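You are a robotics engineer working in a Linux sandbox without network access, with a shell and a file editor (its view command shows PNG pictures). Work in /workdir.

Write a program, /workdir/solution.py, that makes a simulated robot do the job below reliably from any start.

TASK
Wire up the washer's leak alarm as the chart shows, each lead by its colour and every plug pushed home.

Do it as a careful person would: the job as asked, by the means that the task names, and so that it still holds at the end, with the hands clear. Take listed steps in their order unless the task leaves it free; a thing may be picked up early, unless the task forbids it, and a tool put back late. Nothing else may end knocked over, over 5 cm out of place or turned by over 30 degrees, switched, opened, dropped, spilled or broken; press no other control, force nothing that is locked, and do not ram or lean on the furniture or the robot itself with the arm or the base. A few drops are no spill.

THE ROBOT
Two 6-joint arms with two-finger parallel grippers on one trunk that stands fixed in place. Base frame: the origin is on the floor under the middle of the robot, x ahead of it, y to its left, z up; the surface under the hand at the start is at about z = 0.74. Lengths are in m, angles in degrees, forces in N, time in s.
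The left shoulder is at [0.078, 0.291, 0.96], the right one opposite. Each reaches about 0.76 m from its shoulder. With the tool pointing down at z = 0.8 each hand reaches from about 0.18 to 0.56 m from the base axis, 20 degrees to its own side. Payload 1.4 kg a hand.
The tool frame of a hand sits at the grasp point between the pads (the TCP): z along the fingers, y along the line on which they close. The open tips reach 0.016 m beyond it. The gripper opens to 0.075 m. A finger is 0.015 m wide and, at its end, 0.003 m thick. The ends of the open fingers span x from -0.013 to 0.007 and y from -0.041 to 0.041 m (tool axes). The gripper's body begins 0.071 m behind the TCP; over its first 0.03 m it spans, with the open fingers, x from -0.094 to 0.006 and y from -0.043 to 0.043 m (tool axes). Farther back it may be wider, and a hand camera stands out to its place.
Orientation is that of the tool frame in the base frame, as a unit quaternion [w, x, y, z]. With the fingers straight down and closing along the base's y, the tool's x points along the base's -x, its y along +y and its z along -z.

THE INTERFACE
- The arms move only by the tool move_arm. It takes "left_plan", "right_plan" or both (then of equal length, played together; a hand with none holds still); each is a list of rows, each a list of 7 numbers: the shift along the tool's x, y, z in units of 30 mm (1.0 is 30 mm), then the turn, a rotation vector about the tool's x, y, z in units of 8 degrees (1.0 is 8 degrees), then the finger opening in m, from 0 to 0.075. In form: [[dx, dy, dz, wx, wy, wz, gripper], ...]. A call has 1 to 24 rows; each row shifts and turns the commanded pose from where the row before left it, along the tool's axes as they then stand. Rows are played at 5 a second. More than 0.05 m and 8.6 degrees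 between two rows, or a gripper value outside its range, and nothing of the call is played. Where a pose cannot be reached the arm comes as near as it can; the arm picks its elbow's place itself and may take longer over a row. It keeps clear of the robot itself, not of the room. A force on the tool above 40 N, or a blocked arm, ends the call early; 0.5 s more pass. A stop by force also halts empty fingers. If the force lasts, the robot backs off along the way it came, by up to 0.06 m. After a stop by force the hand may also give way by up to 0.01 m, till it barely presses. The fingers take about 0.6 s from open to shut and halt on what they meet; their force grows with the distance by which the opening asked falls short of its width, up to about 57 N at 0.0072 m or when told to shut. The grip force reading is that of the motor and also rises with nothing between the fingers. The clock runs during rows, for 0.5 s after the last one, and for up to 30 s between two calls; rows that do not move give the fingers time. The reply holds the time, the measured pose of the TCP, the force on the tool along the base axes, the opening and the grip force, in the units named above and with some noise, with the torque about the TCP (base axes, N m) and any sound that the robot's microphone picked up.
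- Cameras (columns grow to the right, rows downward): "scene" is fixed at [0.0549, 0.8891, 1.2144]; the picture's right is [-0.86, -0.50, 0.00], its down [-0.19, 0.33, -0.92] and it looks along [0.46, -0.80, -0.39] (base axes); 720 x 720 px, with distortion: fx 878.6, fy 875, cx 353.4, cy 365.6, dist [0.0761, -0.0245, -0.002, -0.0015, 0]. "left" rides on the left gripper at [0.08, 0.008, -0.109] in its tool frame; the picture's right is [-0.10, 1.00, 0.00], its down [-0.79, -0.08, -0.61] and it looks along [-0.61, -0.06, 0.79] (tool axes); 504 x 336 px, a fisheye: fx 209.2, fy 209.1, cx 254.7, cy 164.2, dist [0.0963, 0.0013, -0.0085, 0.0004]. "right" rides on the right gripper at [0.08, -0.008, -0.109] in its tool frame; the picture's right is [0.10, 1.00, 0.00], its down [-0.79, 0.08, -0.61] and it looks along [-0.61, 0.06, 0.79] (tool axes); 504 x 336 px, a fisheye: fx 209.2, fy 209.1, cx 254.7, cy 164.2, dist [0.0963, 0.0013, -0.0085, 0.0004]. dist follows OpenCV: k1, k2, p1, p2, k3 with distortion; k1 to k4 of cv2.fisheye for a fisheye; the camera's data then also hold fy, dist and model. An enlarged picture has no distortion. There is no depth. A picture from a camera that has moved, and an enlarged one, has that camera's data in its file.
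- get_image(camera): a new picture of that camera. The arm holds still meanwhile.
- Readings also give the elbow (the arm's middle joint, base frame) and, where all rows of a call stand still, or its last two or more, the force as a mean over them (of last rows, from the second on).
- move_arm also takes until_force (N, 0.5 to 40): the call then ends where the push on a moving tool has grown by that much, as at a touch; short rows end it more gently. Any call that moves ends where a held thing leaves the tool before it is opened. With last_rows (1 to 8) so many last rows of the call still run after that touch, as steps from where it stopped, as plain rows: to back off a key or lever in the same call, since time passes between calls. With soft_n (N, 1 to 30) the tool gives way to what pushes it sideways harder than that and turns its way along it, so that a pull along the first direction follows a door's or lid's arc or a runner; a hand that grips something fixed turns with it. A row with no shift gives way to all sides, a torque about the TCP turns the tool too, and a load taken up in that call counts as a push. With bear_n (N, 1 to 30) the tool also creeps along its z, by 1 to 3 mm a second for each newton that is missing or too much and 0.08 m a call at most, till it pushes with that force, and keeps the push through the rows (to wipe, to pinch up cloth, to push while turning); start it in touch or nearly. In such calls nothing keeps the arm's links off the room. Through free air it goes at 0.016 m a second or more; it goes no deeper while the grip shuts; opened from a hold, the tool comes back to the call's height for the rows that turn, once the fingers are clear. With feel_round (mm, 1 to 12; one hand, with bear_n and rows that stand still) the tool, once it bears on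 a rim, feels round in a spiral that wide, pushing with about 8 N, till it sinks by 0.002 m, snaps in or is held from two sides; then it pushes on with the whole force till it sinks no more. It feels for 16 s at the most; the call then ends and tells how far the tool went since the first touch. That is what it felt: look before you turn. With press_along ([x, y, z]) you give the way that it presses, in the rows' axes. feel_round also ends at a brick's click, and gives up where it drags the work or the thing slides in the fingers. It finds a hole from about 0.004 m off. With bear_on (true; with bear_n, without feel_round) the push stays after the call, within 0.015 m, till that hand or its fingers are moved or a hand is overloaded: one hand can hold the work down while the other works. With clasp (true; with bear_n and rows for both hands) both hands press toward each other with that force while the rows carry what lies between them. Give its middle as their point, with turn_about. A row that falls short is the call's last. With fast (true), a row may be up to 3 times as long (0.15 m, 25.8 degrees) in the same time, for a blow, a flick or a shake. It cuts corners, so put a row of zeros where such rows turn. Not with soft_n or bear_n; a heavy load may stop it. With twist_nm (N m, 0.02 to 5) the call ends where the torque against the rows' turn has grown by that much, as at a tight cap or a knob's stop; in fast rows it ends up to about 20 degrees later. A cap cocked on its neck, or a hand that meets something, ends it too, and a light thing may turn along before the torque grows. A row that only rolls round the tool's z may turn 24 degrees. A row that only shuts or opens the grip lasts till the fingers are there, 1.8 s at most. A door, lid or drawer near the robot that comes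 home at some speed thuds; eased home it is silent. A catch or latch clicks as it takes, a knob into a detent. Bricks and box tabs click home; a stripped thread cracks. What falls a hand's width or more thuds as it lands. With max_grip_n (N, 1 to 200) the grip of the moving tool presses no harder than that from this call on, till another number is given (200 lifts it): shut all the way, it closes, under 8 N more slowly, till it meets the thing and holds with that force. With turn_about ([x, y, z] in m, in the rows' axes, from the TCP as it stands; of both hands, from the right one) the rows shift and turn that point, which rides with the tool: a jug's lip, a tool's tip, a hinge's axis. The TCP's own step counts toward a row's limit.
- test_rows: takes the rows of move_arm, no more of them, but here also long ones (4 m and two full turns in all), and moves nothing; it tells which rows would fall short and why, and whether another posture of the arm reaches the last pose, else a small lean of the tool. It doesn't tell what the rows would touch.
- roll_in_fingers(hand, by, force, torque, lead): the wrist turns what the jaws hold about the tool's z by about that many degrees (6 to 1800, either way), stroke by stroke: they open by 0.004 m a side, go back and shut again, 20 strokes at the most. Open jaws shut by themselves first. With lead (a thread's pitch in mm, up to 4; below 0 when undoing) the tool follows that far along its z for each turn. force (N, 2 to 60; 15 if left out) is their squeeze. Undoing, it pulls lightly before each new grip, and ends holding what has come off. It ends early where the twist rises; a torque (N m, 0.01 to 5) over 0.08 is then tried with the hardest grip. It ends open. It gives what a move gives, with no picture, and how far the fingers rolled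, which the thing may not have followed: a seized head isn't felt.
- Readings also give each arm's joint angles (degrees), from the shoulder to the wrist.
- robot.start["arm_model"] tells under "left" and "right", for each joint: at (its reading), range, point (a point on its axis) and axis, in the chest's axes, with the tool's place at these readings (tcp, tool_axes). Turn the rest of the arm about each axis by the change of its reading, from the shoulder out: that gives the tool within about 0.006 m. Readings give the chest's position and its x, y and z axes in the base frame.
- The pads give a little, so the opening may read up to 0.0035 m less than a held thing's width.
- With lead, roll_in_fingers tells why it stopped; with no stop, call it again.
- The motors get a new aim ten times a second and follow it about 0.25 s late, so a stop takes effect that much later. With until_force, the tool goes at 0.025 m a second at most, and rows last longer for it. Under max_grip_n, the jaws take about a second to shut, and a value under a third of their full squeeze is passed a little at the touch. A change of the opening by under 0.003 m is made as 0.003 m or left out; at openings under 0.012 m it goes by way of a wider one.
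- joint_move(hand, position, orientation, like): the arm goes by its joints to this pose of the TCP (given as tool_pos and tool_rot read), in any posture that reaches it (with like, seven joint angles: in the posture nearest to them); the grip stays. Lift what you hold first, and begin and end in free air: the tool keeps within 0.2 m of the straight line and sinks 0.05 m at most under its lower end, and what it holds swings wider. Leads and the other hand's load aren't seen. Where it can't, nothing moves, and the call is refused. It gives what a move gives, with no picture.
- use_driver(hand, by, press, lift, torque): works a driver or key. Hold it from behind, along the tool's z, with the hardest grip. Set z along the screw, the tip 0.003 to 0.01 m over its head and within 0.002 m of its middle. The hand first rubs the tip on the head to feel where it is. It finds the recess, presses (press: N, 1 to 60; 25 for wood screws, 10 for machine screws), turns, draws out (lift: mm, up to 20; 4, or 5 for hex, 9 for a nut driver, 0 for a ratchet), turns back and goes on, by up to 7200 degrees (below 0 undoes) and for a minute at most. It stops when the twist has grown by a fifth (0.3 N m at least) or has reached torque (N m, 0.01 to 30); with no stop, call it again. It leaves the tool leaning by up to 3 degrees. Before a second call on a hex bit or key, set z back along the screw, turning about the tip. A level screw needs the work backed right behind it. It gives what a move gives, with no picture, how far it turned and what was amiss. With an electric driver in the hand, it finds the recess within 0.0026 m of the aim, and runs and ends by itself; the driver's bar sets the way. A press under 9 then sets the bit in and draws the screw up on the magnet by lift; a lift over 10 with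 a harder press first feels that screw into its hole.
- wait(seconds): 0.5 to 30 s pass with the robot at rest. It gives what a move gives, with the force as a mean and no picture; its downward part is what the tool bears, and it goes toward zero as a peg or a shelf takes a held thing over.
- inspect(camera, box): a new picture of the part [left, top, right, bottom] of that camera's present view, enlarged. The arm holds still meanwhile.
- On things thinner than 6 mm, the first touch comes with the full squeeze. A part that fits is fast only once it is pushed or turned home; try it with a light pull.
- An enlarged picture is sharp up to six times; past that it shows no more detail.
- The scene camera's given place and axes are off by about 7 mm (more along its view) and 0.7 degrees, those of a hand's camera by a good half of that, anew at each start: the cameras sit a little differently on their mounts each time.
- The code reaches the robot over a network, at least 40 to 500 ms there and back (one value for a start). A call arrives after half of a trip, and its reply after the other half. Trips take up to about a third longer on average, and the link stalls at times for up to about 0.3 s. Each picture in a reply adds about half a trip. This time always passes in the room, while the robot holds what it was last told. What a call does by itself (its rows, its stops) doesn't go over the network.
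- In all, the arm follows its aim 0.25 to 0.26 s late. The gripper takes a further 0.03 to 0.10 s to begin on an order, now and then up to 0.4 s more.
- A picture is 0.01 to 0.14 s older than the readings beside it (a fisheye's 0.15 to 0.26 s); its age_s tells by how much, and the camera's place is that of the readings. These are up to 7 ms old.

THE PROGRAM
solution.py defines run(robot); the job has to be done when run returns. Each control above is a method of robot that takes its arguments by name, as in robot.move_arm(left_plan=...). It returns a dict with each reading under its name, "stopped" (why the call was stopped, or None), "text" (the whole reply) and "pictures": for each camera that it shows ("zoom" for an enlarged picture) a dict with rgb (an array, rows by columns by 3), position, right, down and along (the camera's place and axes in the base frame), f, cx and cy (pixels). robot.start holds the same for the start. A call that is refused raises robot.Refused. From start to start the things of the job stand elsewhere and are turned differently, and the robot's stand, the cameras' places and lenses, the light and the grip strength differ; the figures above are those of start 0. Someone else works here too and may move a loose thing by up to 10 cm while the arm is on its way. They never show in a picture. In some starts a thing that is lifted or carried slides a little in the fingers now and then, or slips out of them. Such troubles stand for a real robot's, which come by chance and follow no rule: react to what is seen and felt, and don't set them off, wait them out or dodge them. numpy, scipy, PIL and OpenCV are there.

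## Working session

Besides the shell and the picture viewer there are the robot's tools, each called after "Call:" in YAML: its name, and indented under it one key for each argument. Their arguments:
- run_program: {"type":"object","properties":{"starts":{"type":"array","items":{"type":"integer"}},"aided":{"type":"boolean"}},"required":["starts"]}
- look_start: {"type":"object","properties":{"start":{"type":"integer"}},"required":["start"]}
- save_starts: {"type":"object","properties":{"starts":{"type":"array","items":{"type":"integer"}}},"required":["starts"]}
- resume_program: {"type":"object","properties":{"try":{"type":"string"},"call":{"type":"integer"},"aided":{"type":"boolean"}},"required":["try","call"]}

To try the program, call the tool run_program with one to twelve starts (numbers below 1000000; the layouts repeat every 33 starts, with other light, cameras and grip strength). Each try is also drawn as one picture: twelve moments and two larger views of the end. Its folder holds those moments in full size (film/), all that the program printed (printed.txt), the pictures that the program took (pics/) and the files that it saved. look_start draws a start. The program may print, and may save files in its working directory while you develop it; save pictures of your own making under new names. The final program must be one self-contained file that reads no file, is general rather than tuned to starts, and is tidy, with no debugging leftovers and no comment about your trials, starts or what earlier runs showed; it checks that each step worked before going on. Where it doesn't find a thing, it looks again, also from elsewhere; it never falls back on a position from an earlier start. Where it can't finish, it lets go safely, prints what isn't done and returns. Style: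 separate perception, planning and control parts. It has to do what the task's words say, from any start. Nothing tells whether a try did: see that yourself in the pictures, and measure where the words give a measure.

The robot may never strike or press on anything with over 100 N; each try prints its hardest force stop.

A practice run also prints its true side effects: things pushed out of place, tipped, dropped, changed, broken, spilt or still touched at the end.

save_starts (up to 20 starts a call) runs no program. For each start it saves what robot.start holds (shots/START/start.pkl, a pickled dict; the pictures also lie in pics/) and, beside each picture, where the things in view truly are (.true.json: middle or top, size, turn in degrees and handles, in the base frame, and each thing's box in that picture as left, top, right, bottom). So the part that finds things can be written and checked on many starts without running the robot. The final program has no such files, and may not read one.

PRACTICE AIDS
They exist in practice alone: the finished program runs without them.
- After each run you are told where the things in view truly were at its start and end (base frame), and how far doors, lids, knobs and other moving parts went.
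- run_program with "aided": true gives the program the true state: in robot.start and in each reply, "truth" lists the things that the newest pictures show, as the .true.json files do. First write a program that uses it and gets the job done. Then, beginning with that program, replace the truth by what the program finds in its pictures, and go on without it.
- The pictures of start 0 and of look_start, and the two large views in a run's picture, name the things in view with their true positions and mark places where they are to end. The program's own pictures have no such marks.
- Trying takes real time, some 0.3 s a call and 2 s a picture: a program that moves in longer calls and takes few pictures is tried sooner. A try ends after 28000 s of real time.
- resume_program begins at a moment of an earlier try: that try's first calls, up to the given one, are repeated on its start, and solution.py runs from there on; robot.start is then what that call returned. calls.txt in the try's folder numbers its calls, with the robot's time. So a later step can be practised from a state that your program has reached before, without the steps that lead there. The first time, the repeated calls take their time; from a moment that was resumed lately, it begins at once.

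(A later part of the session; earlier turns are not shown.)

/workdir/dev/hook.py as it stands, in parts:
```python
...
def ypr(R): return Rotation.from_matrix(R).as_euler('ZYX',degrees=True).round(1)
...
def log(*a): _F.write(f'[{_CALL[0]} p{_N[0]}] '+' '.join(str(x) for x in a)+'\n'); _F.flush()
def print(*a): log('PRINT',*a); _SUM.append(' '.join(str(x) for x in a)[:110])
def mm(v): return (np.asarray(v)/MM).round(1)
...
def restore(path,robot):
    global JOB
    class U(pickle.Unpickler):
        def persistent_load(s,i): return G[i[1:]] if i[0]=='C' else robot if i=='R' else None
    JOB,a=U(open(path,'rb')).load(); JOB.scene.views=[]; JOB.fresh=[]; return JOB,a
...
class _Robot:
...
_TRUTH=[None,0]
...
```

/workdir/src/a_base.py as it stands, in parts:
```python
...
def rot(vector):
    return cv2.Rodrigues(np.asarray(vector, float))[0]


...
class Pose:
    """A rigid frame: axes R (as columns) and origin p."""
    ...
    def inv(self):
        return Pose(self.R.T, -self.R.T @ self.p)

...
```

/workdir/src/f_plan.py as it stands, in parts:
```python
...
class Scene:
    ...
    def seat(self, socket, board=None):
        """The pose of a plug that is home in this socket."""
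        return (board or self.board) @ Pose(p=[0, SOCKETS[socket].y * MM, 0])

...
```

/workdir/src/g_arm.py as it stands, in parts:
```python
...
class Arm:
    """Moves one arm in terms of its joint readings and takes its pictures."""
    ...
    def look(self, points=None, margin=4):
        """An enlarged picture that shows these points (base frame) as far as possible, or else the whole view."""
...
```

```bash
cd /workdir; cat src/c_face.py; cut -c1-190 runs/025_start0/log.txt | sed -n '20,140p'
```

```text
# ======================================================================================
# Perception: the board's front
# ======================================================================================

FACE_SCALE = 4.0  # pixels per mm in straightened views of the front


def draw_letter(letter, width, height):
    """A bold sans-serif capital that fills a box of this many pixels."""
    thin = np.zeros((400, 400), np.uint8)
    cv2.putText(thin, letter, (40, 330), cv2.FONT_HERSHEY_SIMPLEX, 11, 255, 1)
    x, y, w, h = cv2.boundingRect(thin)
    rows, columns = np.nonzero(thin)
    pen = int(height * 0.19) | 1
    bold = np.zeros((height, width), np.uint8)
    bold[((rows - y) / (h - 1) * (height - pen) + pen // 2).round().astype(int),
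         ((columns - x) / max(w - 1, 1) * max(width - pen, 0) + min(pen, width) // 2).round().astype(int)] = 1
    return cv2.dilate(bold, np.ones((pen, pen), np.uint8))


def face_marks():
    """The letters and holes of the front: name, place (y, z in mm) and a small grey template."""
    fine, marks = 6, []
    scale = FACE_SCALE * fine

    def shrink(image):
        return cv2.GaussianBlur(cv2.resize(image.astype(np.float32), None, fx=1 / fine, fy=1 / fine,
                                           interpolation=cv2.INTER_AREA), (0, 0), 0.7)

    def canvas(half_width, half_height):
        return np.zeros([(2 * int(half * FACE_SCALE) + 1) * fine for half in (half_height, half_width)])

    for name, socket in SOCKETS.items():
        for letter, (offset, width) in zip(socket.label, socket.letters):
            if letter == "I":
                continue
            ink = canvas(width / 2 + 0.5, socket.text_height / 2 + 1.2)
            w, h = 2 * round(width * scale / 2), 2 * round(socket.text_height * scale / 2)
            top, left = (ink.shape[0] - h) // 2, (ink.shape[1] - w) // 2
            ink[top:top + h, left:left + w] = draw_letter(letter, w, h)
            marks.append((letter, (socket.y - offset, socket.text_z), shrink(ink * (socket.ink - socket.face))))
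        hole = canvas(socket.bore + 1.8, socket.bore + 1.8)
        radius = np.hypot(*(np.indices(hole.shape) - (len(hole) - 1) / 2)) / scale
        grey = np.where(radius < socket.bore, 55, np.where(radius < socket.bore + 0.65, 165, socket.face))
        marks.append((name, (socket.y, 0.0), shrink(grey)))
    return marks


MARKS = face_marks()
MARK_PLACES = np.array([(0.0, *place) for _, place, _ in MARKS]) * MM


def peak_offset(before, at, after):
    return float(np.clip(0.5 * (before - after) / min(before - 2 * at + after, -1e-6), -1, 1))


def match_marks(picture, board, window, peaks, least):
    """Looks for each mark within window mm of where the board's pose (in the camera) puts it.

    Returns the marks' numbers and the places on the front (y, z in mm) where they were seen.
    """
    grey = cv2.cvtColor(picture.rgb, cv2.COLOR_RGB2GRAY).astype(np.float32)
    numbers, places = [], []
    shown = picture.inside(picture.pixels(board(MARK_PLACES)), 4 if peaks == 1 else -40)
    for number in np.flatnonzero(shown):
        _, (y, z), template = MARKS[number]
        reach = int(window * FACE_SCALE)
        rows, columns = (np.arange(-(n // 2 + reach), n // 2 + reach + 1) / FACE_SCALE for n in template.shape)
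        grid = np.stack(np.broadcast_arrays(0.0, y - columns[None], z - rows[:, None]), -1) * MM
        score = cv2.matchTemplate(sample(grey, picture.pixels(board(grid))), template, cv2.TM_CCOEFF_NORMED)
        for _ in range(peaks):
            _, best, _, (u, v) = cv2.minMaxLoc(score)
            if best < least:
                break
            if 0 < u < 2 * reach and 0 < v < 2 * reach:
                numbers.append(number)
                places.append((y - (u - reach + peak_offset(*score[v, u - 1:u + 2])) / FACE_SCALE,
                               z - (v - reach + peak_offset(*score[v - 1:v + 2, u])) / FACE_SCALE))
            cv2.circle(score, (u, v), int(3 * FACE_SCALE), 0.0, -1)
    return np.array(numbers, int), np.array(places).reshape(-1, 2)


def agreeing(numbers, places):
    """Which matches fit one small shift, turn and change of scale of the whole front."""
    model = MARK_PLACES[numbers, 1:] @ [1, 1j] / MM
    seen = places @ [1, 1j]
    i, j = np.nonzero((model[:, None] - model[None]).real > 12)
    gain = (seen[i] - seen[j]) / (model[i] - model[j])
    fair = (np.abs(np.abs(gain) - 1) < 0.17) & (np.abs(np.angle(gain)) < 0.14)
    if not fair.any():
        return np.zeros(len(numbers), bool)
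    i, gain = i[fair][:4000], gain[fair][:4000]
    miss = np.abs(gain[:, None] * (model[None] - model[i, None]) + seen[i, None] - seen[None])
    return miss[np.argmax(np.clip(1 - (miss / 2.0) ** 2, 0, 1).sum(1))] < 2.0


FaceFit = namedtuple("FaceFit", "board information marks error")


def locate_face(pictures, board, window=25.0, turn_doubt=0.06):
    """The board's pose in the camera, from pictures taken at one place and a guess of it.

    The information matrix is for a turn about the board's origin and a shift, in the camera's axes.
    Returns None where too little of the front is recognised.
    """
    guess = board
    for step, reach in enumerate((window, 2.5, 1.2)):
        points, seen, owners, names = [], [], [], []
        for picture in pictures[:1] if step == 0 else pictures:
            numbers, places = match_marks(picture, board, reach, *((3, 0.62) if step == 0 else (1, 0.76)))
            if step == 0 and len(numbers):
                keep = agreeing(numbers, places)
                numbers, places = numbers[keep], places[keep]
            points.append(MARK_PLACES[numbers])
            seen.append(picture.pixels(board(np.c_[np.zeros(len(places)), places] * MM)))
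            owners.append(picture)
            names += [MARKS[n][0] for n in numbers]
        if len(names) < 5:
            return None
        noise = 1.0 if step == 0 else 0.25
        weights = np.repeat([2.0 if name in SOCKETS else 1.0 for name in names], 2) / noise

        def misses(change, start=board):
            pose = start.nudged(change)
            return np.concatenate([(o.pixels(pose(p)) - s).ravel() / (0.6 + o.focal[0] / 1500)
                                   for o, p, s in zip(owners, points, seen)]) * weights

        def cost(change, start=board):
            miss = misses(change)
            return np.r_[miss / (1 + (miss / 1.5) ** 2) ** 0.25, start.nudged(change).minus(guess)[:3] / turn_doubt]

        fit = least_squares(cost, np.zeros(6), x_scale=[0.01] * 3 + [0.001] * 3, method="lm")
        good = (np.abs(misses(fit.x)).reshape(-1, 2) < 4).all(1)
        board = board.nudged(fit.x)
    if good.sum() < 6 or good.mean() < 0.6:
        return None
    slopes = fit.jac[:-3][np.repeat(good, 2)]
    return FaceFit(board, slopes.T @ slopes, [name for name, ok in zip(names, good) if ok],
                   float(np.sqrt(np.mean(misses(fit.x)[np.repeat(good, 2)] ** 2))))


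[36 p14]   settle [ 0.9 -0.1 -0. ] [0.1 0.  0.2]
[37 p14]   press F 5 
[37 p14]   gap 10.0 front [1.3 0.3] ypr [0.2 0.1] w 12.4
[37 p14]   gap 10.0 front [1.3 0.3] ypr [0.2 0.1] w 12.4
[38 p14]   press F 12.0 heard: snap
[38 p14]   gap 1.2 front [1.1 0.3] ypr [ 0.  -0.6] w 12.4
[42 p15]   locate_face 22 marks ['sensor', ' power', 'attery'] e 0.73
[42 p15]   measure_gap 0.3
[44 p16]   survey [ 0.34 -0.01] yel 0.386,0.028 20 s1.40 c0.00; gre 0.411,-0.031 -4 s1.40 c0.00; gre 0.436,0.063 -12 s1.39 c0.00; blu 0.352,0.108 -8 s1.37 c0.00; blu 0.365,0.200 -8 s1.36 c0.
[44 p16] connect ===== yellow -> controller siren left [0.386 0.028] yaw 20 tilt 30 behind 0.000
[47 p17]   measure_plug [0.3918 0.0323 0.7502] [19.5  0.1 -0. ] d [-9.8 -3.1  3.3] q 1.00 1.00 1.00
[48 p17]   settle [ 0.5  1.1 -0.7] [ 0.3 -0.1  0.1]
[50 p17]   grip w 12.4 z 19.6 aim-z [-3.3 -0.6 -5.3]
[52 p17]    TRUE [0.36, 0.029, 0.788] yaw 20.0 tilt 90 [0.779, 0.796]
[52 p18]   fit_held [-15.3   0.2  21.2] -27.6 from [-16.5   0.   20.4] -30.0 q 1.00 1.00 0.80 dtip [-0.7  0.2 -0.7]
[52 p18]    est pitch [19.3 -2.1]
[55 p18]    TRUE [0.445, 0.054, 0.781] yaw 0.0 tilt 89 [0.773, 0.79]
[55 p19]   fit_held [-15.2   0.1  21.3] -27.8 from [-15.3   0.2  21.2] -27.6 q 1.00 1.00 0.88 dtip [-0.  -0.1 -0.2]
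[55 p19]    est pitch [0.3 0. ]
[56 p20]   locate_face 18 marks ['r cold', 'er hot', ' power'] e 0.96
[61 p20]   settle [-1.   0.7  0.1] [0.2 0.3 0. ]
[62 p20]   press F 5 
[62 p20]   gap 9.8 front [-0.7 -0.4] ypr [-0.  -0.1] w 12.4
[62 p20]   gap 9.8 front [-0.7 -0.4] ypr [-0.  -0.1] w 12.4
[63 p20]   press F 12.0 heard: snap
[63 p20]   gap 0.5 front [-1.6 -0.6] ypr [-0.  -0.7] w 12.4
[67 p21]   locate_face 26 marks ['r cold', 'er hot', 'sensor', ' power'] e 0.59
[67 p21]   measure_gap -0.1
[69 p22]   survey [0.39 0.02] gre 0.412,-0.032 -8 s1.42 c0.00; blu 0.372,0.200 -8 s1.39 c0.01; blu 0.350,0.110 -8 s1.36 c0.00; gre 0.445,0.064 -8 s1.31 c0.32
[69 p22] connect ===== green -> sensor right [ 0.412 -0.032] yaw -8 tilt 30 behind 0.000
[72 p23]   measure_plug [ 0.4174 -0.0326  0.7466] [-6.3 -3.  -0.1] d [-5.1 -0.3 -0.3] q 1.00 1.00 1.00
[75 p23]   settle [1.1 2.1 0.7] [ 0.1 -0.2  0. ]
[77 p23]   grip w 12.4 z 21.0 aim-z [ -3.3  -5.9 -11.6]
[79 p23]    TRUE [0.385, -0.026, 0.788] yaw -7.0 tilt 90 [0.781, 0.796]
[79 p24]   fit_held [-13.7   0.3  23.6] -26.8 from [-12.7   0.   24.9] -30.2 q 0.89 1.00 0.66 dtip [0.3 0.3 2.5]
[79 p24]    est pitch [-6.3 -3.1]
[82 p24]    TRUE [0.446, -0.245, 0.781] yaw 0.0 tilt 88 [0.773, 0.789]
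[82 p25]   fit_held [-13.7   0.4  23.6] -27.1 from [-13.7   0.3  23.6] -26.8 q 1.00 1.00 0.70 dtip [-0.   0.  -0.1]
[82 p25]    est pitch [0.1 0.4]
[83 p26]   locate_face 11 marks ['attery', 'sensor', 'sensor'] e 1.06
[85 p26]   settle [1.  0.3 0.3] [-0.  -0.1  0.1]
[86 p26]   press F 5 
[86 p26]   gap 10.8 front [ 0.2 -0.2] ypr [0.4 0.4] w 12.4
[86 p26]   gap 10.8 front [ 0.2 -0.2] ypr [0.4 0.4] w 12.4
[87 p26]   press F 12.0 
[87 p26]   gap 4.8 front [ 0.4 -0.1] ypr [ 0.3 -0.3] w 12.4
[88 p26]   press F 17.0 
[88 p26]   gap 4.2 front [ 0.7 -0.3] ypr [-0.3 -0. ] w 12.4
[89 p26]   press F 20.0 
[89 p26]   gap 4.3 front [ 0.3 -0.3] ypr [-0.4  0.1] w 12.4
[90 p26]   press F 20.0 
[90 p26]   gap 4.3 front [ 0.5 -0.2] ypr [-0.5  0.1] w 12.4
[91 p26]   press F 20.0 
[95 p27]   locate_face 14 marks ['attery'] e 0.66
[95 p27]   measure_gap 3.1
[95 p27] push_again ===== green sensor
[97 p28]   locate_face 14 marks ['attery'] e 0.68
[97 p28]   measure_gap 3.0
[99 p29]   locate_face 10 marks ['attery'] e 0.72
[100 p29]   settle [0.1 0.5 0.5] [-0.1  0.2  0.2]
[102 p29]   grip w 12.6 z 47.2 aim-z [-2.6 -2.8 -7.2]
[102 p29]   gap 3.0 front [-0.4  0. ] ypr [-0.3 -0.2] w 12.6
[103 p29]   press F 12.0 
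[103 p29]   gap 1.8 front [0.4 0.3] ypr [-0.  -0.5] w 12.6
[104 p29]   press F 17.0 
[104 p29]   gap 1.2 front [-1.   0.2] ypr [-0.3 -0.4] w 12.6
[105 p29]   press F 20.0 heard: snap
[105 p29]   gap 1.6 front [0.5 0.4] ypr [-0.1 -0.9] w 12.6
[109 p30]   locate_face 14 marks ['attery'] e 0.68
[109 p30]   measure_gap 1.7
[111 p31]   survey [ 0.39 -0.01] gre 0.449,-0.000 40 s1.40 c0.00; blu 0.372,0.201 -8 s1.38 c0.03; blu 0.356,0.109 -8 s1.36 c0.00; bla 0.208,0.033 92 s1.05 c0.05; bla 0.208,-0.036 -92 s0.92 c
[111 p31] connect ===== green -> controller sensor left [ 0.449 -0.   ] yaw 40 tilt 30 behind 0.000
[114 p32]   measure_plug [0.452  0.0076 0.7476] [38.1 -4.9  0.1] d [-6.6 -4.2  0.7] q 1.00 1.00 1.00
[117 p32]   settle [-2.3  1.6 -2.4] [ 0.3  0.4 -0.2]
[119 p32]   grip w 12.4 z 19.3 aim-z [-0.3  0.5 -7.2]
[121 p32]    TRUE [0.421, -0.002, 0.785] yaw 39.0 tilt 90 [0.778, 0.792]
[121 p33]   fit_held [-14.9  -0.1  22.3] -25.1 from [-14.6   0.   23.2] -29.9 q 1.00 1.00 0.91 dtip [-0.3 -0.1  2.1]
[121 p33]    est pitch [37.9 -4.7]
[124 p33]    TRUE [0.441, 0.016, 0.784] yaw 0.0 tilt 87 [0.776, 0.793]
[124 p34]   fit_held [-14.8  -0.1  22.3] -24.9 from [-14.9  -0.1  22.3] -25.1 q 1.00 1.00 0.84 dtip [-0.   0.   0.1]
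[124 p34]    est pitch [ 0.1 -0.3]
[125 p35]   locate_face 19 marks ['r cold', 'er hot', ' power', ' power'] e 0.76
[126 p35]   settle [0.8 0.2 0.3] [-0.2 -0.2  0.2]
[127 p35]   press F 5 
[127 p35]   gap 10.7 front [-0.2  3.5] ypr [-0.3  0.4] w 12.4
[127 p35]   gap 10.7 front [-0.2  3.5] ypr [-0.3  0.4] w 12.4
[128 p35]   press F 12.0 
[128 p35]   gap 10.5 front [-0.   4.6] ypr [-0.5  1.2] w 12.4
[129 p35]   press F 17.0 
[129 p35]   gap 10.6 front [-0.5  6.3] ypr [-0.7  1.1] w 12.4
[130 p35]   press F 20.0 
[130 p35]   gap 10.5 front [-0.4  7.1] ypr [-0.7  1.1] w 12.4
[131 p35]   press F 20.0 
[131 p35]   gap 10.3 front [-0.3  8.7] ypr [-0.6  1. ] w 12.4
[132 p35]   press F 20.0 
[136 p36]   locate_face 24 marks ['er hot', 'sensor', ' power'] e 0.63
[136 p36]   measure_gap NONE
[139 p37]   locate_face NONE
[142 p38]   locate_face NONE
[145 p39]   survey [ 0.42 -0.  ] gre 0.461,-0.011 36 s1.38 c0.01; blu 0.349,0.110 -8 s1.37 c0.00; blu 0.370,0.201 -8 s1.36 c0.01
[145 p39] connect ===== green -> controller sensor left [ 0.461 -0.011] yaw 36 tilt 36 behind 0.000
[148 p40]   measure_plug [ 0.4656 -0.0043  0.7477] [35.9  2.  -0. ] d [-5.9 -4.1  0.8] q 1.00 1.00 1.00
[150 p40]   settle [ 0.2  0.7 -2.7] [0.  0.1 0.1]
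[152 p40]   grip w 12.4 z 18.3 aim-z [-3.5  1.7 -6. ]
[154 p40]    TRUE [0.432, -0.014, 0.784] yaw 37.0 tilt 84 [0.775, 0.794]
[154 p41]   fit_held [-13.4  -0.1  23.8] -38.1 from [-14.4   0.   23. ] -36.1 q 1.00 1.00 0.78 dtip [-0.4 -0.1 -1.8]
[154 p41]    est pitch [35.9  1.8]
[157 p41]    TRUE [0.44, 0.016, 0.787] yaw 0.0 tilt 88 [0.779, 0.795]
[157 p42]   fit_held [-13.3  -0.1  23.7] -37.9 from [-13.4  -0.1  23.8] -38.1 q 1.00 1.00 0.87 dtip [-0.   0.   0.1]
[157 p42]    est pitch [-0.3 -0.4]
[158 p43]   locate_face 23 marks ['r cold', 'er hot', ' power', ' power'] e 0.73
[159 p43]   settle [ 0.3 -0.4  0.1] [ 0. -0. -0.]
[160 p43]   press F 5 
[160 p43]   gap 9.9 front [-3.2  1.6] ypr [-0.2  0.1] w 12.4
[160 p43]   gap 9.9 front [-3.2  1.6] ypr [-0.2  0.1] w 12.4
[161 p43]   press F 12.0 
[161 p43]   gap 9.9 front [-3.6  1.3] ypr [-0.7  0.9] w 12.4
[162 p43]   press F 17.0 
[162 p43]   gap 9.8 front [-3.5  0.9] ypr [-1.   1.3] w 12.4
[163 p43]   press F 20.0 
[163 p43]   gap 9.7 front [-3.8  1. ] ypr [-1.  1.] w 12.4
```

```bash
cd /workdir; for s in 1 2 3; do echo "#### $s"; grep -E "=====|TRUE|est pitch|gap |press F|ROBOT|PRINT|grip w" runs/025_start$s/log.txt | uniq | cut -c1-130 | awk '{ if ($0 ~ /press F/) {printf "%s ", $0} else print }' | sed -E 's/\[[0-9]+ p[0-9]+\]   (gap)/\1/; s/ +/ /g' ; done | head -230
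```

```text
#### 1
[23 p10] connect ===== blue -> cold valve left [0.353 0.199] yaw 20 tilt 30 behind 0.000
[30 p11] grip w 12.5 z 20.9 aim-z [-3.6 2.3 -8.5]
[32 p11] TRUE [0.33, 0.192, 0.792] yaw 17.0 tilt 90 [0.784, 0.799]
[32 p12] est pitch [18.1 -2.1]
[35 p12] TRUE [0.44, 0.277, 0.782] yaw 0.0 tilt 88 [0.774, 0.79]
[35 p13] est pitch [1.1 0.2]
[41 p14] press F 5 gap 8.0 front [-0.3 1.5] ypr [-0.1 -0.3] w 12.2
[42 p14] press F 12.0 gap -1.2 front [-2.4 -0.8] ypr [-0.3 -1.2] w 12.2
[43 p14] press F 17.0 gap -3.5 front [-2.7 -1.5] ypr [-0.3 -1.3] w 12.2
[44 p14] press F 20.0 gap -2.6 front [-0.7 -1.5] ypr [-0.1 -0.3] w 12.5
[45 p14] press F 20.0 gap -2.8 front [-0.7 -1.8] ypr [-0. -0.4] w 12.5
[46 p14] press F 20.0 [50 p15] measure_gap 2.6
[50 p15] push_again ===== blue cold valve
[52 p16] measure_gap 2.6
[58 p17] grip w 12.5 z 47.3 aim-z [-2.8 -0.3 -4.9]
gap 2.6 front [-0.1 -0. ] ypr [-0.2 0.1] w 12.5
[59 p17] press F 12.0 gap 2.1 front [-0.1 -0. ] ypr [-0.2 0.3] w 12.5
[60 p17] press F 17.0 heard: snap gap 0.1 front [-0.9 0.1] ypr [-0.2 -0.8] w 12.5
[64 p18] measure_gap 0.3
[66 p19] connect ===== blue -> controller cold left [0.388 0.109] yaw -36 tilt 30 behind 0.000
[71 p20] grip w 12.7 z 19.0 aim-z [-1. 1.4 -9. ]
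[73 p20] TRUE [0.366, 0.116, 0.792] yaw -39.0 tilt 89 [0.784, 0.799]
[73 p21] est pitch [-38.4 -1. ]
[76 p21] TRUE [0.441, 0.135, 0.781] yaw 0.0 tilt 88 [0.773, 0.79]
[76 p22] est pitch [ 1. -0.1]
[83 p23] press F 5 gap 8.6 front [0.2 0.1] ypr [ 0.2 -0.1] w 12.5
[84 p23] press F 12.0 heard: snap gap -2.7 front [-0.8 -0.6] ypr [-0.3 -1.2] w 12.5
[88 p24] measure_gap 1.3
[90 p25] connect ===== green -> sensor right [ 0.428 -0.034] yaw 12 tilt 30 behind 0.000
[96 p26] ROBOT move_arm stopped in row 2 (right hand): the force on the tool passed its limit at 40 N (the reading []
[96 p26] PRINT Trying again: stopped in row 2 (right hand): the force on the tool passed its limit at 40 N (the readings are from 
[111 p31] shift ===== black right [0.195 0.283] yaw 84 tilt 36 behind 0.000 TO right [0.347 0.112] yaw 114 tilt 36 behind 0.000
[114 p31] PRINT Trying again: the right arm did not get where it was sent
[116 p32] connect ===== yellow -> siren right [ 0.391 -0.173] yaw 20 tilt 30 behind 0.000
[121 p33] grip w 12.5 z 31.7 aim-z [-14.8 -6.5 -18.8]
[123 p33] TRUE [0.395, -0.163, 0.747] yaw 30.0 tilt 90 [0.74, 0.754]
[123 p34] est pitch [26.1 -0.1]
[126 p34] TRUE [0.354, -0.083, 0.747] yaw 23.0 tilt 90 [0.74, 0.754]
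[126 p35] est pitch [ 0.9 -7.3]
[133 p36] press F 5 gap 18.5 front [ 0.1 -6.1] ypr [0.5 2. ] w 12.5
[135 p36] TRUE [0.355, -0.083, 0.747] yaw 24.0 tilt 90 [0.74, 0.754]
[135 p37] est pitch [ 0.2 -2.2]
[142 p38] press F 5 gap 16.5 front [-0.5 -4.2] ypr [0. 1.7] w 12.5
[144 p38] TRUE [0.355, -0.083, 0.747] yaw 24.0 tilt 90 [0.74, 0.754]
[144 p39] est pitch [-0.5 -1.5]
[151 p40] press F 5 gap 16.5 front [-0.4 -4.3] ypr [0.2 1.8] w 12.5
[153 p40] TRUE [0.355, -0.083, 0.747] yaw 24.0 tilt 90 [0.74, 0.754]
[153 p41] est pitch [-0.4 -2. ]
[160 p42] press F 5 gap 17.1 front [-0.3 1.2] ypr [0.2 1.1] w 12.7
[162 p42] TRUE [0.357, -0.082, 0.747] yaw 25.0 tilt 90 [0.74, 0.754]
[162 p43] est pitch [ 0.2 -2.9]
[167 p44] press F 5 gap 17.9 front [-0.2 0.3] ypr [0.4 1.5] w 13.0
[169 p44] TRUE [0.357, -0.082, 0.747] yaw 25.0 tilt 90 [0.74, 0.754]
[169 p45] est pitch [ -0.2 -12.2]
[176 p46] press F 5 gap 18.2 front [-1. 5.4] ypr [0.3 1.5] w 13.0
[178 p46] TRUE [0.357, -0.081, 0.747] yaw 25.0 tilt 90 [0.739, 0.755]
[178 p47] est pitch [ 0.5 -0.8]
[185 p48] press F 5 gap 22.3 front [-1.3 -1.5] ypr [0.3 2.7] w 13.0
[187 p48] TRUE [0.357, -0.081, 0.747] yaw 25.0 tilt 90 [0.739, 0.755]
[187 p49] est pitch [ 0.3 -2.1]
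[192 p50] press F 5 gap 19.6 front [-0.6 3.8] ypr [0.2 1.9] w 13.0
[195 p50] PRINT Trying again: the yellow plug did not go into the siren socket
#### 2
[23 p10] connect ===== green -> controller sensor left [0.462 0.066] yaw 0 tilt 30 behind 0.000
[29 p11] grip w 12.8 z 19.5 aim-z [ -4.1 4.3 -11.8]
[31 p11] TRUE [0.446, 0.064, 0.785] yaw 3.0 tilt 90 [0.777, 0.793]
[31 p12] est pitch [ 3.2 -1.9]
[34 p12] TRUE [0.491, 0.063, 0.784] yaw 0.0 tilt 88 [0.775, 0.792]
[34 p13] est pitch [0.9 0.3]
[41 p14] press F 5 gap 10.1 front [-0.3 0.4] ypr [-0.2 0.2] w 12.8
[42 p14] press F 12.0 gap 2.3 front [ 0.2 -1.6] ypr [-0. -0.4] w 12.8
[43 p14] press F 17.0 gap 1.5 front [-0.2 -1.7] ypr [-0. -0.7] w 12.8
[44 p14] ROBOT move_arm stopped in row 8 (left hand): the force on the tool passed its limit at 40 N (the readings []
gap 1.5 front [ 0.4 -1.5] ypr [0.1 0.5] w 12.8
[45 p14] press F 20.0 gap 0.9 front [ 0.1 -1.3] ypr [ 0.2 -1.5] w 12.8
[46 p14] ROBOT move_arm stopped in row 9 (left hand): the force on the tool passed its limit at 40 N (the readings []
[50 p15] measure_gap 4.3
[50 p15] push_again ===== green controller sensor
[52 p16] measure_gap 4.3
[58 p17] grip w 12.8 z 45.9 aim-z [-4.5 1. -9.6]
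gap 4.3 front [0.2 0. ] ypr [ 0.4 -0. ] w 12.8
[59 p17] press F 12.0 gap 2.8 front [2.2 0.4] ypr [0. 0.3] w 12.8
[60 p17] press F 17.0 gap 1.0 front [1.6 1. ] ypr [-0.1 -0. ] w 12.8
[61 p17] press F 20.0 heard: snap gap -0.5 front [0.5 0.9] ypr [-0.2 -0.8] w 12.8
[65 p18] measure_gap -0.8
[67 p19] shift ===== green left [0.455 0.161] yaw 4 tilt 15 behind 0.000 TO left [0.426 0.109] yaw 4 tilt 15 behind 0.000
[73 p20] grip w 12.8 z 19.6 aim-z [ -6. 3.7 -14.7]
[80 p21] connect ===== green -> sensor right [0.433 0.118] yaw 12 tilt 30 behind 0.000
[86 p22] grip w 12.8 z 18.9 aim-z [ -1.2 -3.3 -11.5]
[88 p22] TRUE [0.427, 0.11, 0.782] yaw 10.0 tilt 90 [0.774, 0.79]
[88 p23] est pitch [10.8 -2.1]
[91 p23] TRUE [0.497, -0.187, 0.785] yaw 1.0 tilt 88 [0.777, 0.794]
[91 p24] est pitch [0.6 0. ]
[98 p25] press F 5 gap 8.9 front [ 0.9 -0.1] ypr [-0.2 0. ] w 12.8
[99 p25] press F 12.0 gap 4.3 front [ 0.6 -0.2] ypr [-0.6 -0.1] w 12.8
[100 p25] press F 17.0 gap 4.0 front [ 0.5 -0.1] ypr [-0.6 -0.4] w 12.8
[101 p25] ROBOT move_arm stopped in row 8 (right hand): the force on the tool passed its limit at 40 N (the reading []
gap 4.1 front [-0.5 0.3] ypr [-0.8 0.8] w 12.8
[102 p25] ROBOT move_arm stopped in row 16 (right hand): the force on the tool passed its limit at 40 N (the readin []
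gap 3.7 front [-0.6 0.4] ypr [-0.8 0.2] w 12.8
[103 p25] ROBOT move_arm stopped in row 9 (right hand): the force on the tool passed its limit at 40 N (the reading []
[107 p26] measure_gap 3.1
[107 p26] push_again ===== green sensor
[109 p27] measure_gap 3.2
[116 p28] grip w 10.7 z 57.8 aim-z [ -6.8 2.1 -19.8]
gap 3.2 front [1. 0.] ypr [ 0. -0.1] w 10.7
[117 p28] ROBOT move_arm stopped in row 15 (right hand): the held thing left the tool; the commanded pose is now th []
gap 9.5 front [-2.2 8.1] ypr [-0.3 3.2] w 0.0
[119 p28] press F 17.0 gap -0.1 front [ 0.8 12. ] ypr [ 0.2 -0.7] w 0.0
[120 p28] press F 20.0 gap -0.3 front [ 1.2 12.1] ypr [-0.5 -1.1] w 0.0
[121 p28] press F 20.0 gap 0.0 front [ 1.8 12.4] ypr [-0.2 -0.8] w 0.0
[122 p28] press F 20.0 [126 p29] measure_gap 3.3
[126 p29] push_again ===== green sensor
[128 p30] measure_gap 3.3
[133 p31] grip w 12.8 z 42.4 aim-z [-1.4 -4.3 -4.7]
gap 3.3 front [-0.1 0. ] ypr [ 0.4 -0.1] w 12.8
[134 p31] press F 12.0 gap 3.3 front [0.3 0.3] ypr [-0.3 0.7] w 12.8
[135 p31] press F 17.0 gap 3.3 front [ 0.8 -0.1] ypr [-0.3 0.3] w 12.8
[136 p31] press F 20.0 gap 3.2 front [0.6 0. ] ypr [-0.3 0.3] w 12.8
[137 p31] press F 20.0 gap 3.3 front [0.5 0.4] ypr [-0.2 0.8] w 12.8
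[138 p31] press F 20.0 [142 p32] measure_gap 3.2
#### 3
[23 p10] connect ===== yellow -> siren right [ 0.475 -0.091] yaw 4 tilt 30 behind 0.000
[28 p11] grip w 12.9 z 19.8 aim-z [-2.1 -3.2 -6.9]
[30 p11] TRUE [0.444, -0.094, 0.788] yaw 5.0 tilt 89 [0.781, 0.795]
[30 p12] est pitch [4.8 0.4]
[33 p12] TRUE [0.501, -0.086, 0.78] yaw 0.0 tilt 90 [0.773, 0.787]
[33 p13] est pitch [-0.5 -0.2]
[36 p14] press F 5 gap 11.1 front [0.1 1.2] ypr [0.1 0.5] w 12.9
[37 p14] press F 12.0 heard: snap gap 2.6 front [-0. 1.1] ypr [-0.2 -0.6] w 12.9
[41 p15] measure_gap 0.6
[43 p16] connect ===== yellow -> controller siren right [ 0.485 -0.188] yaw -4 tilt 30 behind 0.000
[48 p17] grip w 12.9 z 20.1 aim-z [-5.7 -1.4 -9.1]
[50 p17] TRUE [0.457, -0.184, 0.792] yaw -2.0 tilt 90 [0.784, 0.801]
[50 p18] est pitch [-3.1 -0.6]
[54 p18] TRUE [0.495, 0.059, 0.778] yaw 1.0 tilt 90 [0.769, 0.786]
[54 p19] est pitch [-0.5 -0.7]
[61 p20] press F 5 gap 10.7 front [0.4 1.1] ypr [0.3 0.3] w 12.9
[66 p21] measure_gap 10.1
[66 p21] push_again ===== yellow controller siren
[68 p22] measure_gap 10.2
[75 p23] grip w 12.9 z 47.9 aim-z [-2.9 0.7 -6.6]
gap 10.2 front [-0.1 -0. ] ypr [-0.1 0.2] w 12.9
[76 p23] press F 12.0 gap 4.2 front [-0.5 0.6] ypr [-0.1 0. ] w 12.9
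[77 p23] press F 17.0 heard: snap gap 0.4 front [0. 0.9] ypr [-0.2 -0.3] w 12.9
[81 p24] measure_gap 0.5
[83 p25] connect ===== blue -> cold valve left [0.402 0.103] yaw 16 tilt 30 behind 0.000
[88 p26] grip w 12.5 z 19.7 aim-z [-2.7 -0.4 -9.5]
[90 p26] TRUE [0.362, 0.104, 0.791] yaw 19.0 tilt 90 [0.783, 0.798]
[90 p27] est pitch [17.9 -3.4]
[93 p27] TRUE [0.487, 0.278, 0.781] yaw 0.0 tilt 88 [0.773, 0.789]
[93 p28] est pitch [-0.6 0.3]
[100 p29] press F 5 gap 8.0 front [-0.9 2.8] ypr [-0.1 -0.3] w 12.5
[101 p29] press F 12.0 gap 6.7 front [-0.8 3.3] ypr [0. 1.] w 12.5
[102 p29] press F 17.0 gap 6.7 front [-1. 4.7] ypr [0. 0.7] w 12.5
[103 p29] press F 20.0 gap 6.8 front [-1.3 5.7] ypr [-0.1 0.3] w 12.5
[104 p29] press F 20.0 gap 7.6 front [-0.6 5.8] ypr [-0.2 0.4] w 12.5
[105 p29] press F 20.0 [109 p30] measure_gap NONE
[111 p31] measure_gap NONE
[113 p32] measure_gap NONE
[124 p36] shift ===== black left [ 0.258 -0.258] yaw -89 tilt 36 behind 0.040 TO left [ 0.368 -0.117] yaw -118 tilt 36 behind 0.04
[127 p37] PRINT Trying again: the black lead is not where it was seen
[129 p38] connect ===== green -> sensor right [0.484 0.085] yaw -8 tilt 30 behind 0.000
[137 p39] grip w 12.9 z 21.9 aim-z [ -3. 0.1 -12.4]
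[139 p39] TRUE [0.447, 0.091, 0.786] yaw -7.0 tilt 90 [0.779, 0.794]
[139 p40] est pitch [-8.3 -2.6]
[142 p40] TRUE [0.494, -0.243, 0.781] yaw 1.0 tilt 87 [0.772, 0.79]
[142 p41] est pitch [-0.4 0.1]
[149 p42] press F 5 gap 9.7 front [ 0.3 -0.5] ypr [ 0.2 -0.1] w 12.9
[150 p42] press F 12.0 gap 3.6 front [ 1.3 -0.9] ypr [-0.1 -0.2] w 12.9
[151 p42] press F 17.0 gap 3.1 front [-0. -0.6] ypr [-0.6 -0.5] w 12.9
[152 p42] ROBOT move_arm stopped in row 15 (right hand): the force on the tool passed its limit at 40 N (the readin []
gap 3.9 front [ 0.6 -0.5] ypr [-0.5 1. ] w 12.9
[154 p42] press F 20.0 gap 3.0 front [-0.1 -0.7] ypr [-0.6 -0.4] w 12.5
[155 p42] press F 20.0 [159 p43] measure_gap 2.5
```

```bash
cd /workdir; ls runs/025_start2/*.pkl runs/025_start0/*.pkl runs/025_start3/*.pkl| tr '\n' ' '; echo; sed -n '95,104p' runs/025_start2/calls.txt | cut -c1-200; ls dev; cat dev/build.sh
```

```text
runs/025_start0/log.pkl runs/025_start0/state102press_home.pkl runs/025_start0/state109step.pkl runs/025_start0/state121enter.pkl runs/025_start0/state127press_home.pkl runs/025_start0/state142step.pkl runs/025_start0/state154enter.pkl runs/025_start0/state160press_home.pkl runs/025_start0/state23step.pkl runs/025_start0/state31enter.pkl runs/025_start0/state37press_home.pkl runs/025_start0/state42step.pkl runs/025_start0/state52enter.pkl runs/025_start0/state62press_home.pkl runs/025_start0/state67step.pkl runs/025_start0/state79enter.pkl runs/025_start0/state86press_home.pkl runs/025_start2/log.pkl runs/025_start2/state116press_home.pkl runs/025_start2/state133press_home.pkl runs/025_start2/state23step.pkl runs/025_start2/state31enter.pkl runs/025_start2/state41press_home.pkl runs/025_start2/state58press_home.pkl runs/025_start2/state65step.pkl runs/025_start2/state78step.pkl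 runs/025_start2/state88enter.pkl runs/025_start2/state98press_home.pkl runs/025_start3/log.pkl runs/025_start3/state100press_home.pkl runs/025_start3/state113step.pkl runs/025_start3/state127step.pkl runs/025_start3/state139enter.pkl runs/025_start3/state149press_home.pkl runs/025_start3/state23step.pkl runs/025_start3/state30enter.pkl runs/025_start3/state36press_home.pkl runs/025_start3/state41step.pkl runs/025_start3/state50enter.pkl runs/025_start3/state61press_home.pkl runs/025_start3/state75press_home.pkl runs/025_start3/state81step.pkl runs/025_start3/state90enter.pkl 
95 184.2 s move_arm
96 185.3 s move_arm
97 186.4 s move_arm
98 189.2 s move_arm
99 194.9 s move_arm
100 200.4 s move_arm
101 202.9 s move_arm
102 206.8 s move_arm
103 209.2 s move_arm
104 210.6 s move_arm
ba.pkl
ba.py
build.sh
hook.py
letters.py
lib.py
plot.py
sheet.py
show.py
t1.py
t10.py
t11.py
t12.py
t13.py
t14.py
t15.py
t16.py
t2.py
t3.py
t4.py
t5.py
t6.py
t7.py
t8.py
t9.py
vfit.py
x_base.py
x_calib.py
x_exp.py
x_push.py
x_shape.py
x_survey.py
#!/bin/sh
cd /workdir; cat src/*.py "$@" > solution.py; python -m py_compile solution.py && wc -l solution.py
```

```bash
cd /workdir; cat > dev/x_load.py <<'EOF'

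def _exp(robot):
    job,(arm,seat,held)=restore(STATE,robot); colour,socket=WHAT
    grip=held([-0.012,0,0]); axes=seat.R@held.R.T
    last={}
    note=arm.note
    def n2(r): last['r']=r; note(r)
    arm.note=n2
    def show(tag,pic=True):
        P=seat.inv@arm.pose@held; r=last['r']; s=f"{tag} gap {mm(-P.p[0])} yz {mm(P.p[1:])} yp {ypr(P.R)[:2]} F {r[arm.side+'_wrist_force']} M {r[arm.side+'_moment']}"
        if pic:
            _TRUTH[:]=colour,arm.pose.p[1]
            wide=arm.look(seat(np.array([(0,y,z) for y in (-0.12,0.12) for z in (-0.02,0.04)])))
            guess=wide.pose.inv@job.scene.board
            fit=_lf([wide],guess,8.0,0.06)
            if fit:
                Q=job.scene.seat(socket,fit.board).inv@arm.hand.fingers@held
                s+=f" | seen gap {mm(-Q.p[0])} yz {mm(Q.p[1:])} ypr {ypr(Q.R)}"
        log(s)
    def at(F,pitch=0,yaw=0,n=4,F0=None):
        pivot=arm.pose(grip); turned=rot(seat.R@np.radians([0,pitch,yaw]))@axes
        pose=Pose(turned,pivot-turned@grip)
        try: h=_press(arm,[(pose,f) for f in list(np.linspace(F if F0 is None else F0,F,n))+[F,F]],grip,seat.R[:,0])
        except Setback as e: h=str(e)[:80]
        return h
    F0=0
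    for F in (0,4,8,12):
        h=at(F,F0=F0); F0=F; show(f'F{F} {h}')
    for p,y in ((-2,0),(-4,0),(-6,0),(0,0),(2,0),(4,0),(-3,0),(-3,-3),(-3,3),(-3,0)):
        h=at(12,p,y,2); show(f'p{p} y{y} {h}')
        if 'snap' in h: break
    at(0,F0=12); show('end')
_lf=locate_face; _press=Arm.press
def run(robot):
    try: _exp(_Robot(robot))
    except BaseException: builtins.print(traceback.format_exc()[-900:])
STATE,WHAT='/workdir/runs/025_start2/state98press_home.pkl',('green','sensor')
EOF
dev/build.sh dev/hook.py dev/x_load.py
```

```text
1810 solution.py
```

Call:
resume_program:
  try: "025_start2"
  call: 98
  aided: true

```text
start 2: the program ran to its end; ended at 213 s after 18 calls; force stops 2, the hardest at 40 N; side effects: leak green lead a is still touched; picture: runs/026_start2/film.png
truly, at the start (base frame, m): blue lead middle [0.359, 0.264, 0.743]; blue plug middle [0.473, 0.305, 0.747], turned -93.0 degrees; blue plug middle [0.469, 0.213, 0.747], turned -93.0 degrees; red lead middle [0.498, 0.446, 0.743]; red plug middle [0.565, 0.546, 0.747], turned -56.0 degrees; red plug middle [0.616, 0.47, 0.747], turned -56.0 degrees; yellow lead middle [0.301, -0.067, 0.743]; yellow plug middle [0.418, -0.037, 0.747], turned -98.0 degrees; yellow plug middle [0.406, -0.128, 0.747], turned -98.0 degrees; green lead middle [0.349, 0.103, 0.743]; green plug middle [0.458, 0.154, 0.747], turned -87.0 degrees; green plug middle [0.463, 0.063, 0.747], turned -87.0 degrees; black lead middle [0.393, -0.4, 0.743]; black plug middle [0.464, -0.304, 0.747], turned -59.0 degrees; black plug middle [0.511, -0.383, 0.747], turned -59.0 degrees
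truly, at the end (base frame, m): blue lead middle [0.359, 0.264, 0.743]; blue plug middle [0.473, 0.305, 0.747], turned -93.0 degrees; blue plug middle [0.469, 0.213, 0.747], turned -93.0 degrees; red lead middle [0.498, 0.446, 0.743]; red plug middle [0.565, 0.546, 0.747], turned -56.0 degrees; red plug middle [0.616, 0.47, 0.747], turned -56.0 degrees; yellow lead middle [0.301, -0.067, 0.743]; yellow plug middle [0.418, -0.037, 0.747], turned -97.0 degrees; yellow plug middle [0.406, -0.128, 0.747], turned -98.0 degrees; green lead middle [0.437, -0.061, 0.771]; green plug middle [0.521, -0.193, 0.779], turned -89.0 degrees; green plug middle [0.524, 0.066, 0.778], turned -89.0 degrees; black lead middle [0.393, -0.4, 0.743]; black plug middle [0.464, -0.304, 0.747], turned -59.0 degrees; black plug middle [0.511, -0.383, 0.747], turned -59.0 degrees; wiring chart middle [0.836, -0.032, 0.873], turned -88.0 degrees
```

```bash
cd /workdir; cut -c1-220 runs/026_start2/log.txt
```

```text
[1 p0]   press F 0.0 
[2 p0]    TRUE [0.516, -0.193, 0.779] yaw 1.0 tilt 88 [0.77, 0.788]
[2 p1]   locate_face 8 marks ['attery'] e 0.74
[2 p1] F0  gap 8.9 yz [1.9 0.1] yp [-0.1 -0.1] F [-0.4, 0.6, 1.5] M [0.03, -0.09, -0.02] | seen gap 6.7 yz [ 0.2 -0.3] ypr [ 0.3  0.  -0.1]
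[3 p1]   press F 4.0 
[4 p1]    TRUE [0.516, -0.193, 0.779] yaw 1.0 tilt 88 [0.77, 0.788]
[4 p2]   locate_face 8 marks ['attery'] e 0.74
[4 p2] F4  gap 7.8 yz [0.1 0.8] yp [-0.3 -0.3] F [-4.2, -0.9, -0.8] M [0.03, 0.04, -0.02] | seen gap 6.8 yz [ 0.2 -0.2] ypr [ 0.2  0.  -0.2]
[5 p2]   press F 8.0 
[6 p2]    TRUE [0.518, -0.193, 0.779] yaw 1.0 tilt 88 [0.77, 0.787]
[6 p3]   locate_face 8 marks ['attery'] e 0.75
[6 p3] F8  gap 4.4 yz [-1.6  1.6] yp [-0.4 -1. ] F [-5.6, 0.1, -1.3] M [-0.03, 0.19, -0.04] | seen gap 4.6 yz [ 0.2 -0.3] ypr [ 0.3 -0.4 -0.1]
[7 p3]   ROBOT move_arm stopped in row 6 (right hand): the arm was blocked; the commanded pose is now the measured []
[8 p3]    TRUE [0.518, -0.193, 0.779] yaw 1.0 tilt 88 [0.77, 0.787]
[8 p4]   locate_face 8 marks ['attery'] e 0.72
[8 p4] F12 stopped in row 6 (right hand): the arm was blocked; the commanded pose is now th gap 6.1 yz [-0.2  0.2] yp [-0.1 -0.3] F [1.8, 1.1, -3.9] M [-0.02, 0.13, 0.01] | seen gap 4.1 yz [ 0.2 -0.3] ypr [ 0.4 -0.2 -0. 
[9 p4]   ROBOT move_arm stopped in row 6 (right hand): the arm was blocked; the commanded pose is now the measured []
[10 p4]    TRUE [0.519, -0.194, 0.778] yaw 2.0 tilt 90 [0.77, 0.786]
[10 p5]   locate_face 8 marks ['attery'] e 0.71
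[10 p5] p-2 y0 stopped in row 6 (right hand): the arm was blocked; the commanded pose is now th gap 5.4 yz [-0.7  0.2] yp [ 0.4 -1.7] F [2.2, 1.8, -5.7] M [0.0, 0.18, 0.0] | seen gap 2.9 yz [ 0.1 -0.5] ypr [ 1.  -1.6  0.
[11 p5]   ROBOT move_arm stopped in row 7 (right hand): the arm was blocked; the commanded pose is now the measured []
[12 p5]    TRUE [0.521, -0.194, 0.778] yaw 1.0 tilt 91 [0.77, 0.786]
[12 p6]   locate_face 8 marks ['attery'] e 0.76
[12 p6] p-4 y0 stopped in row 7 (right hand): the arm was blocked; the commanded pose is now th gap 3.6 yz [-0.3 -0.3] yp [ 0.4 -3. ] F [3.1, 1.0, -5.8] M [-0.03, 0.23, 0.0] | seen gap 1.3 yz [ 0.1 -0.6] ypr [ 1.  -2.9  
[13 p6]   ROBOT move_arm stopped in row 7 (right hand): the arm was blocked; the commanded pose is now the measured []
[14 p6]    TRUE [0.521, -0.193, 0.777] yaw 1.0 tilt 92 [0.769, 0.786]
[14 p7]   locate_face 8 marks ['attery'] e 0.71
[14 p7] p-6 y0 stopped in row 7 (right hand): the arm was blocked; the commanded pose is now th gap 4.0 yz [-0.2  0.1] yp [ 0.4 -5.6] F [2.3, 1.9, -7.1] M [-0.01, 0.29, -0.02] | seen gap 1.1 yz [ 0.2 -0.6] ypr [ 1.  -5.5
[15 p7]   press F 12.0 heard: snap
[16 p7]    TRUE [0.522, -0.193, 0.778] yaw 1.0 tilt 89 [0.77, 0.787]
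[16 p8]   locate_face 8 marks ['attery'] e 0.74
[16 p8] p0 y0 heard: snap gap -0.8 yz [-3.   2.6] yp [-0.1 -3.5] F [-15.5, -1.4, -3.5] M [0.09, -0.37, -0.16] | seen gap 0.5 yz [ 0.2 -0.1] ypr [ 0.7 -2.7 -0.1]
[17 p8]   press F 12.0 
[18 p8]    TRUE [0.521, -0.193, 0.779] yaw 1.0 tilt 87 [0.77, 0.788]
[18 p9]   locate_face 8 marks ['attery'] e 0.71
[18 p9] end gap 3.5 yz [-1.1  0.5] yp [-0.  -1.1] F [-4.9, 1.1, -3.5] M [0.03, -0.59, -0.19] | seen gap 1.4 yz [ 0.3 -0. ] ypr [ 0.5 -0.9 -0. ]
```

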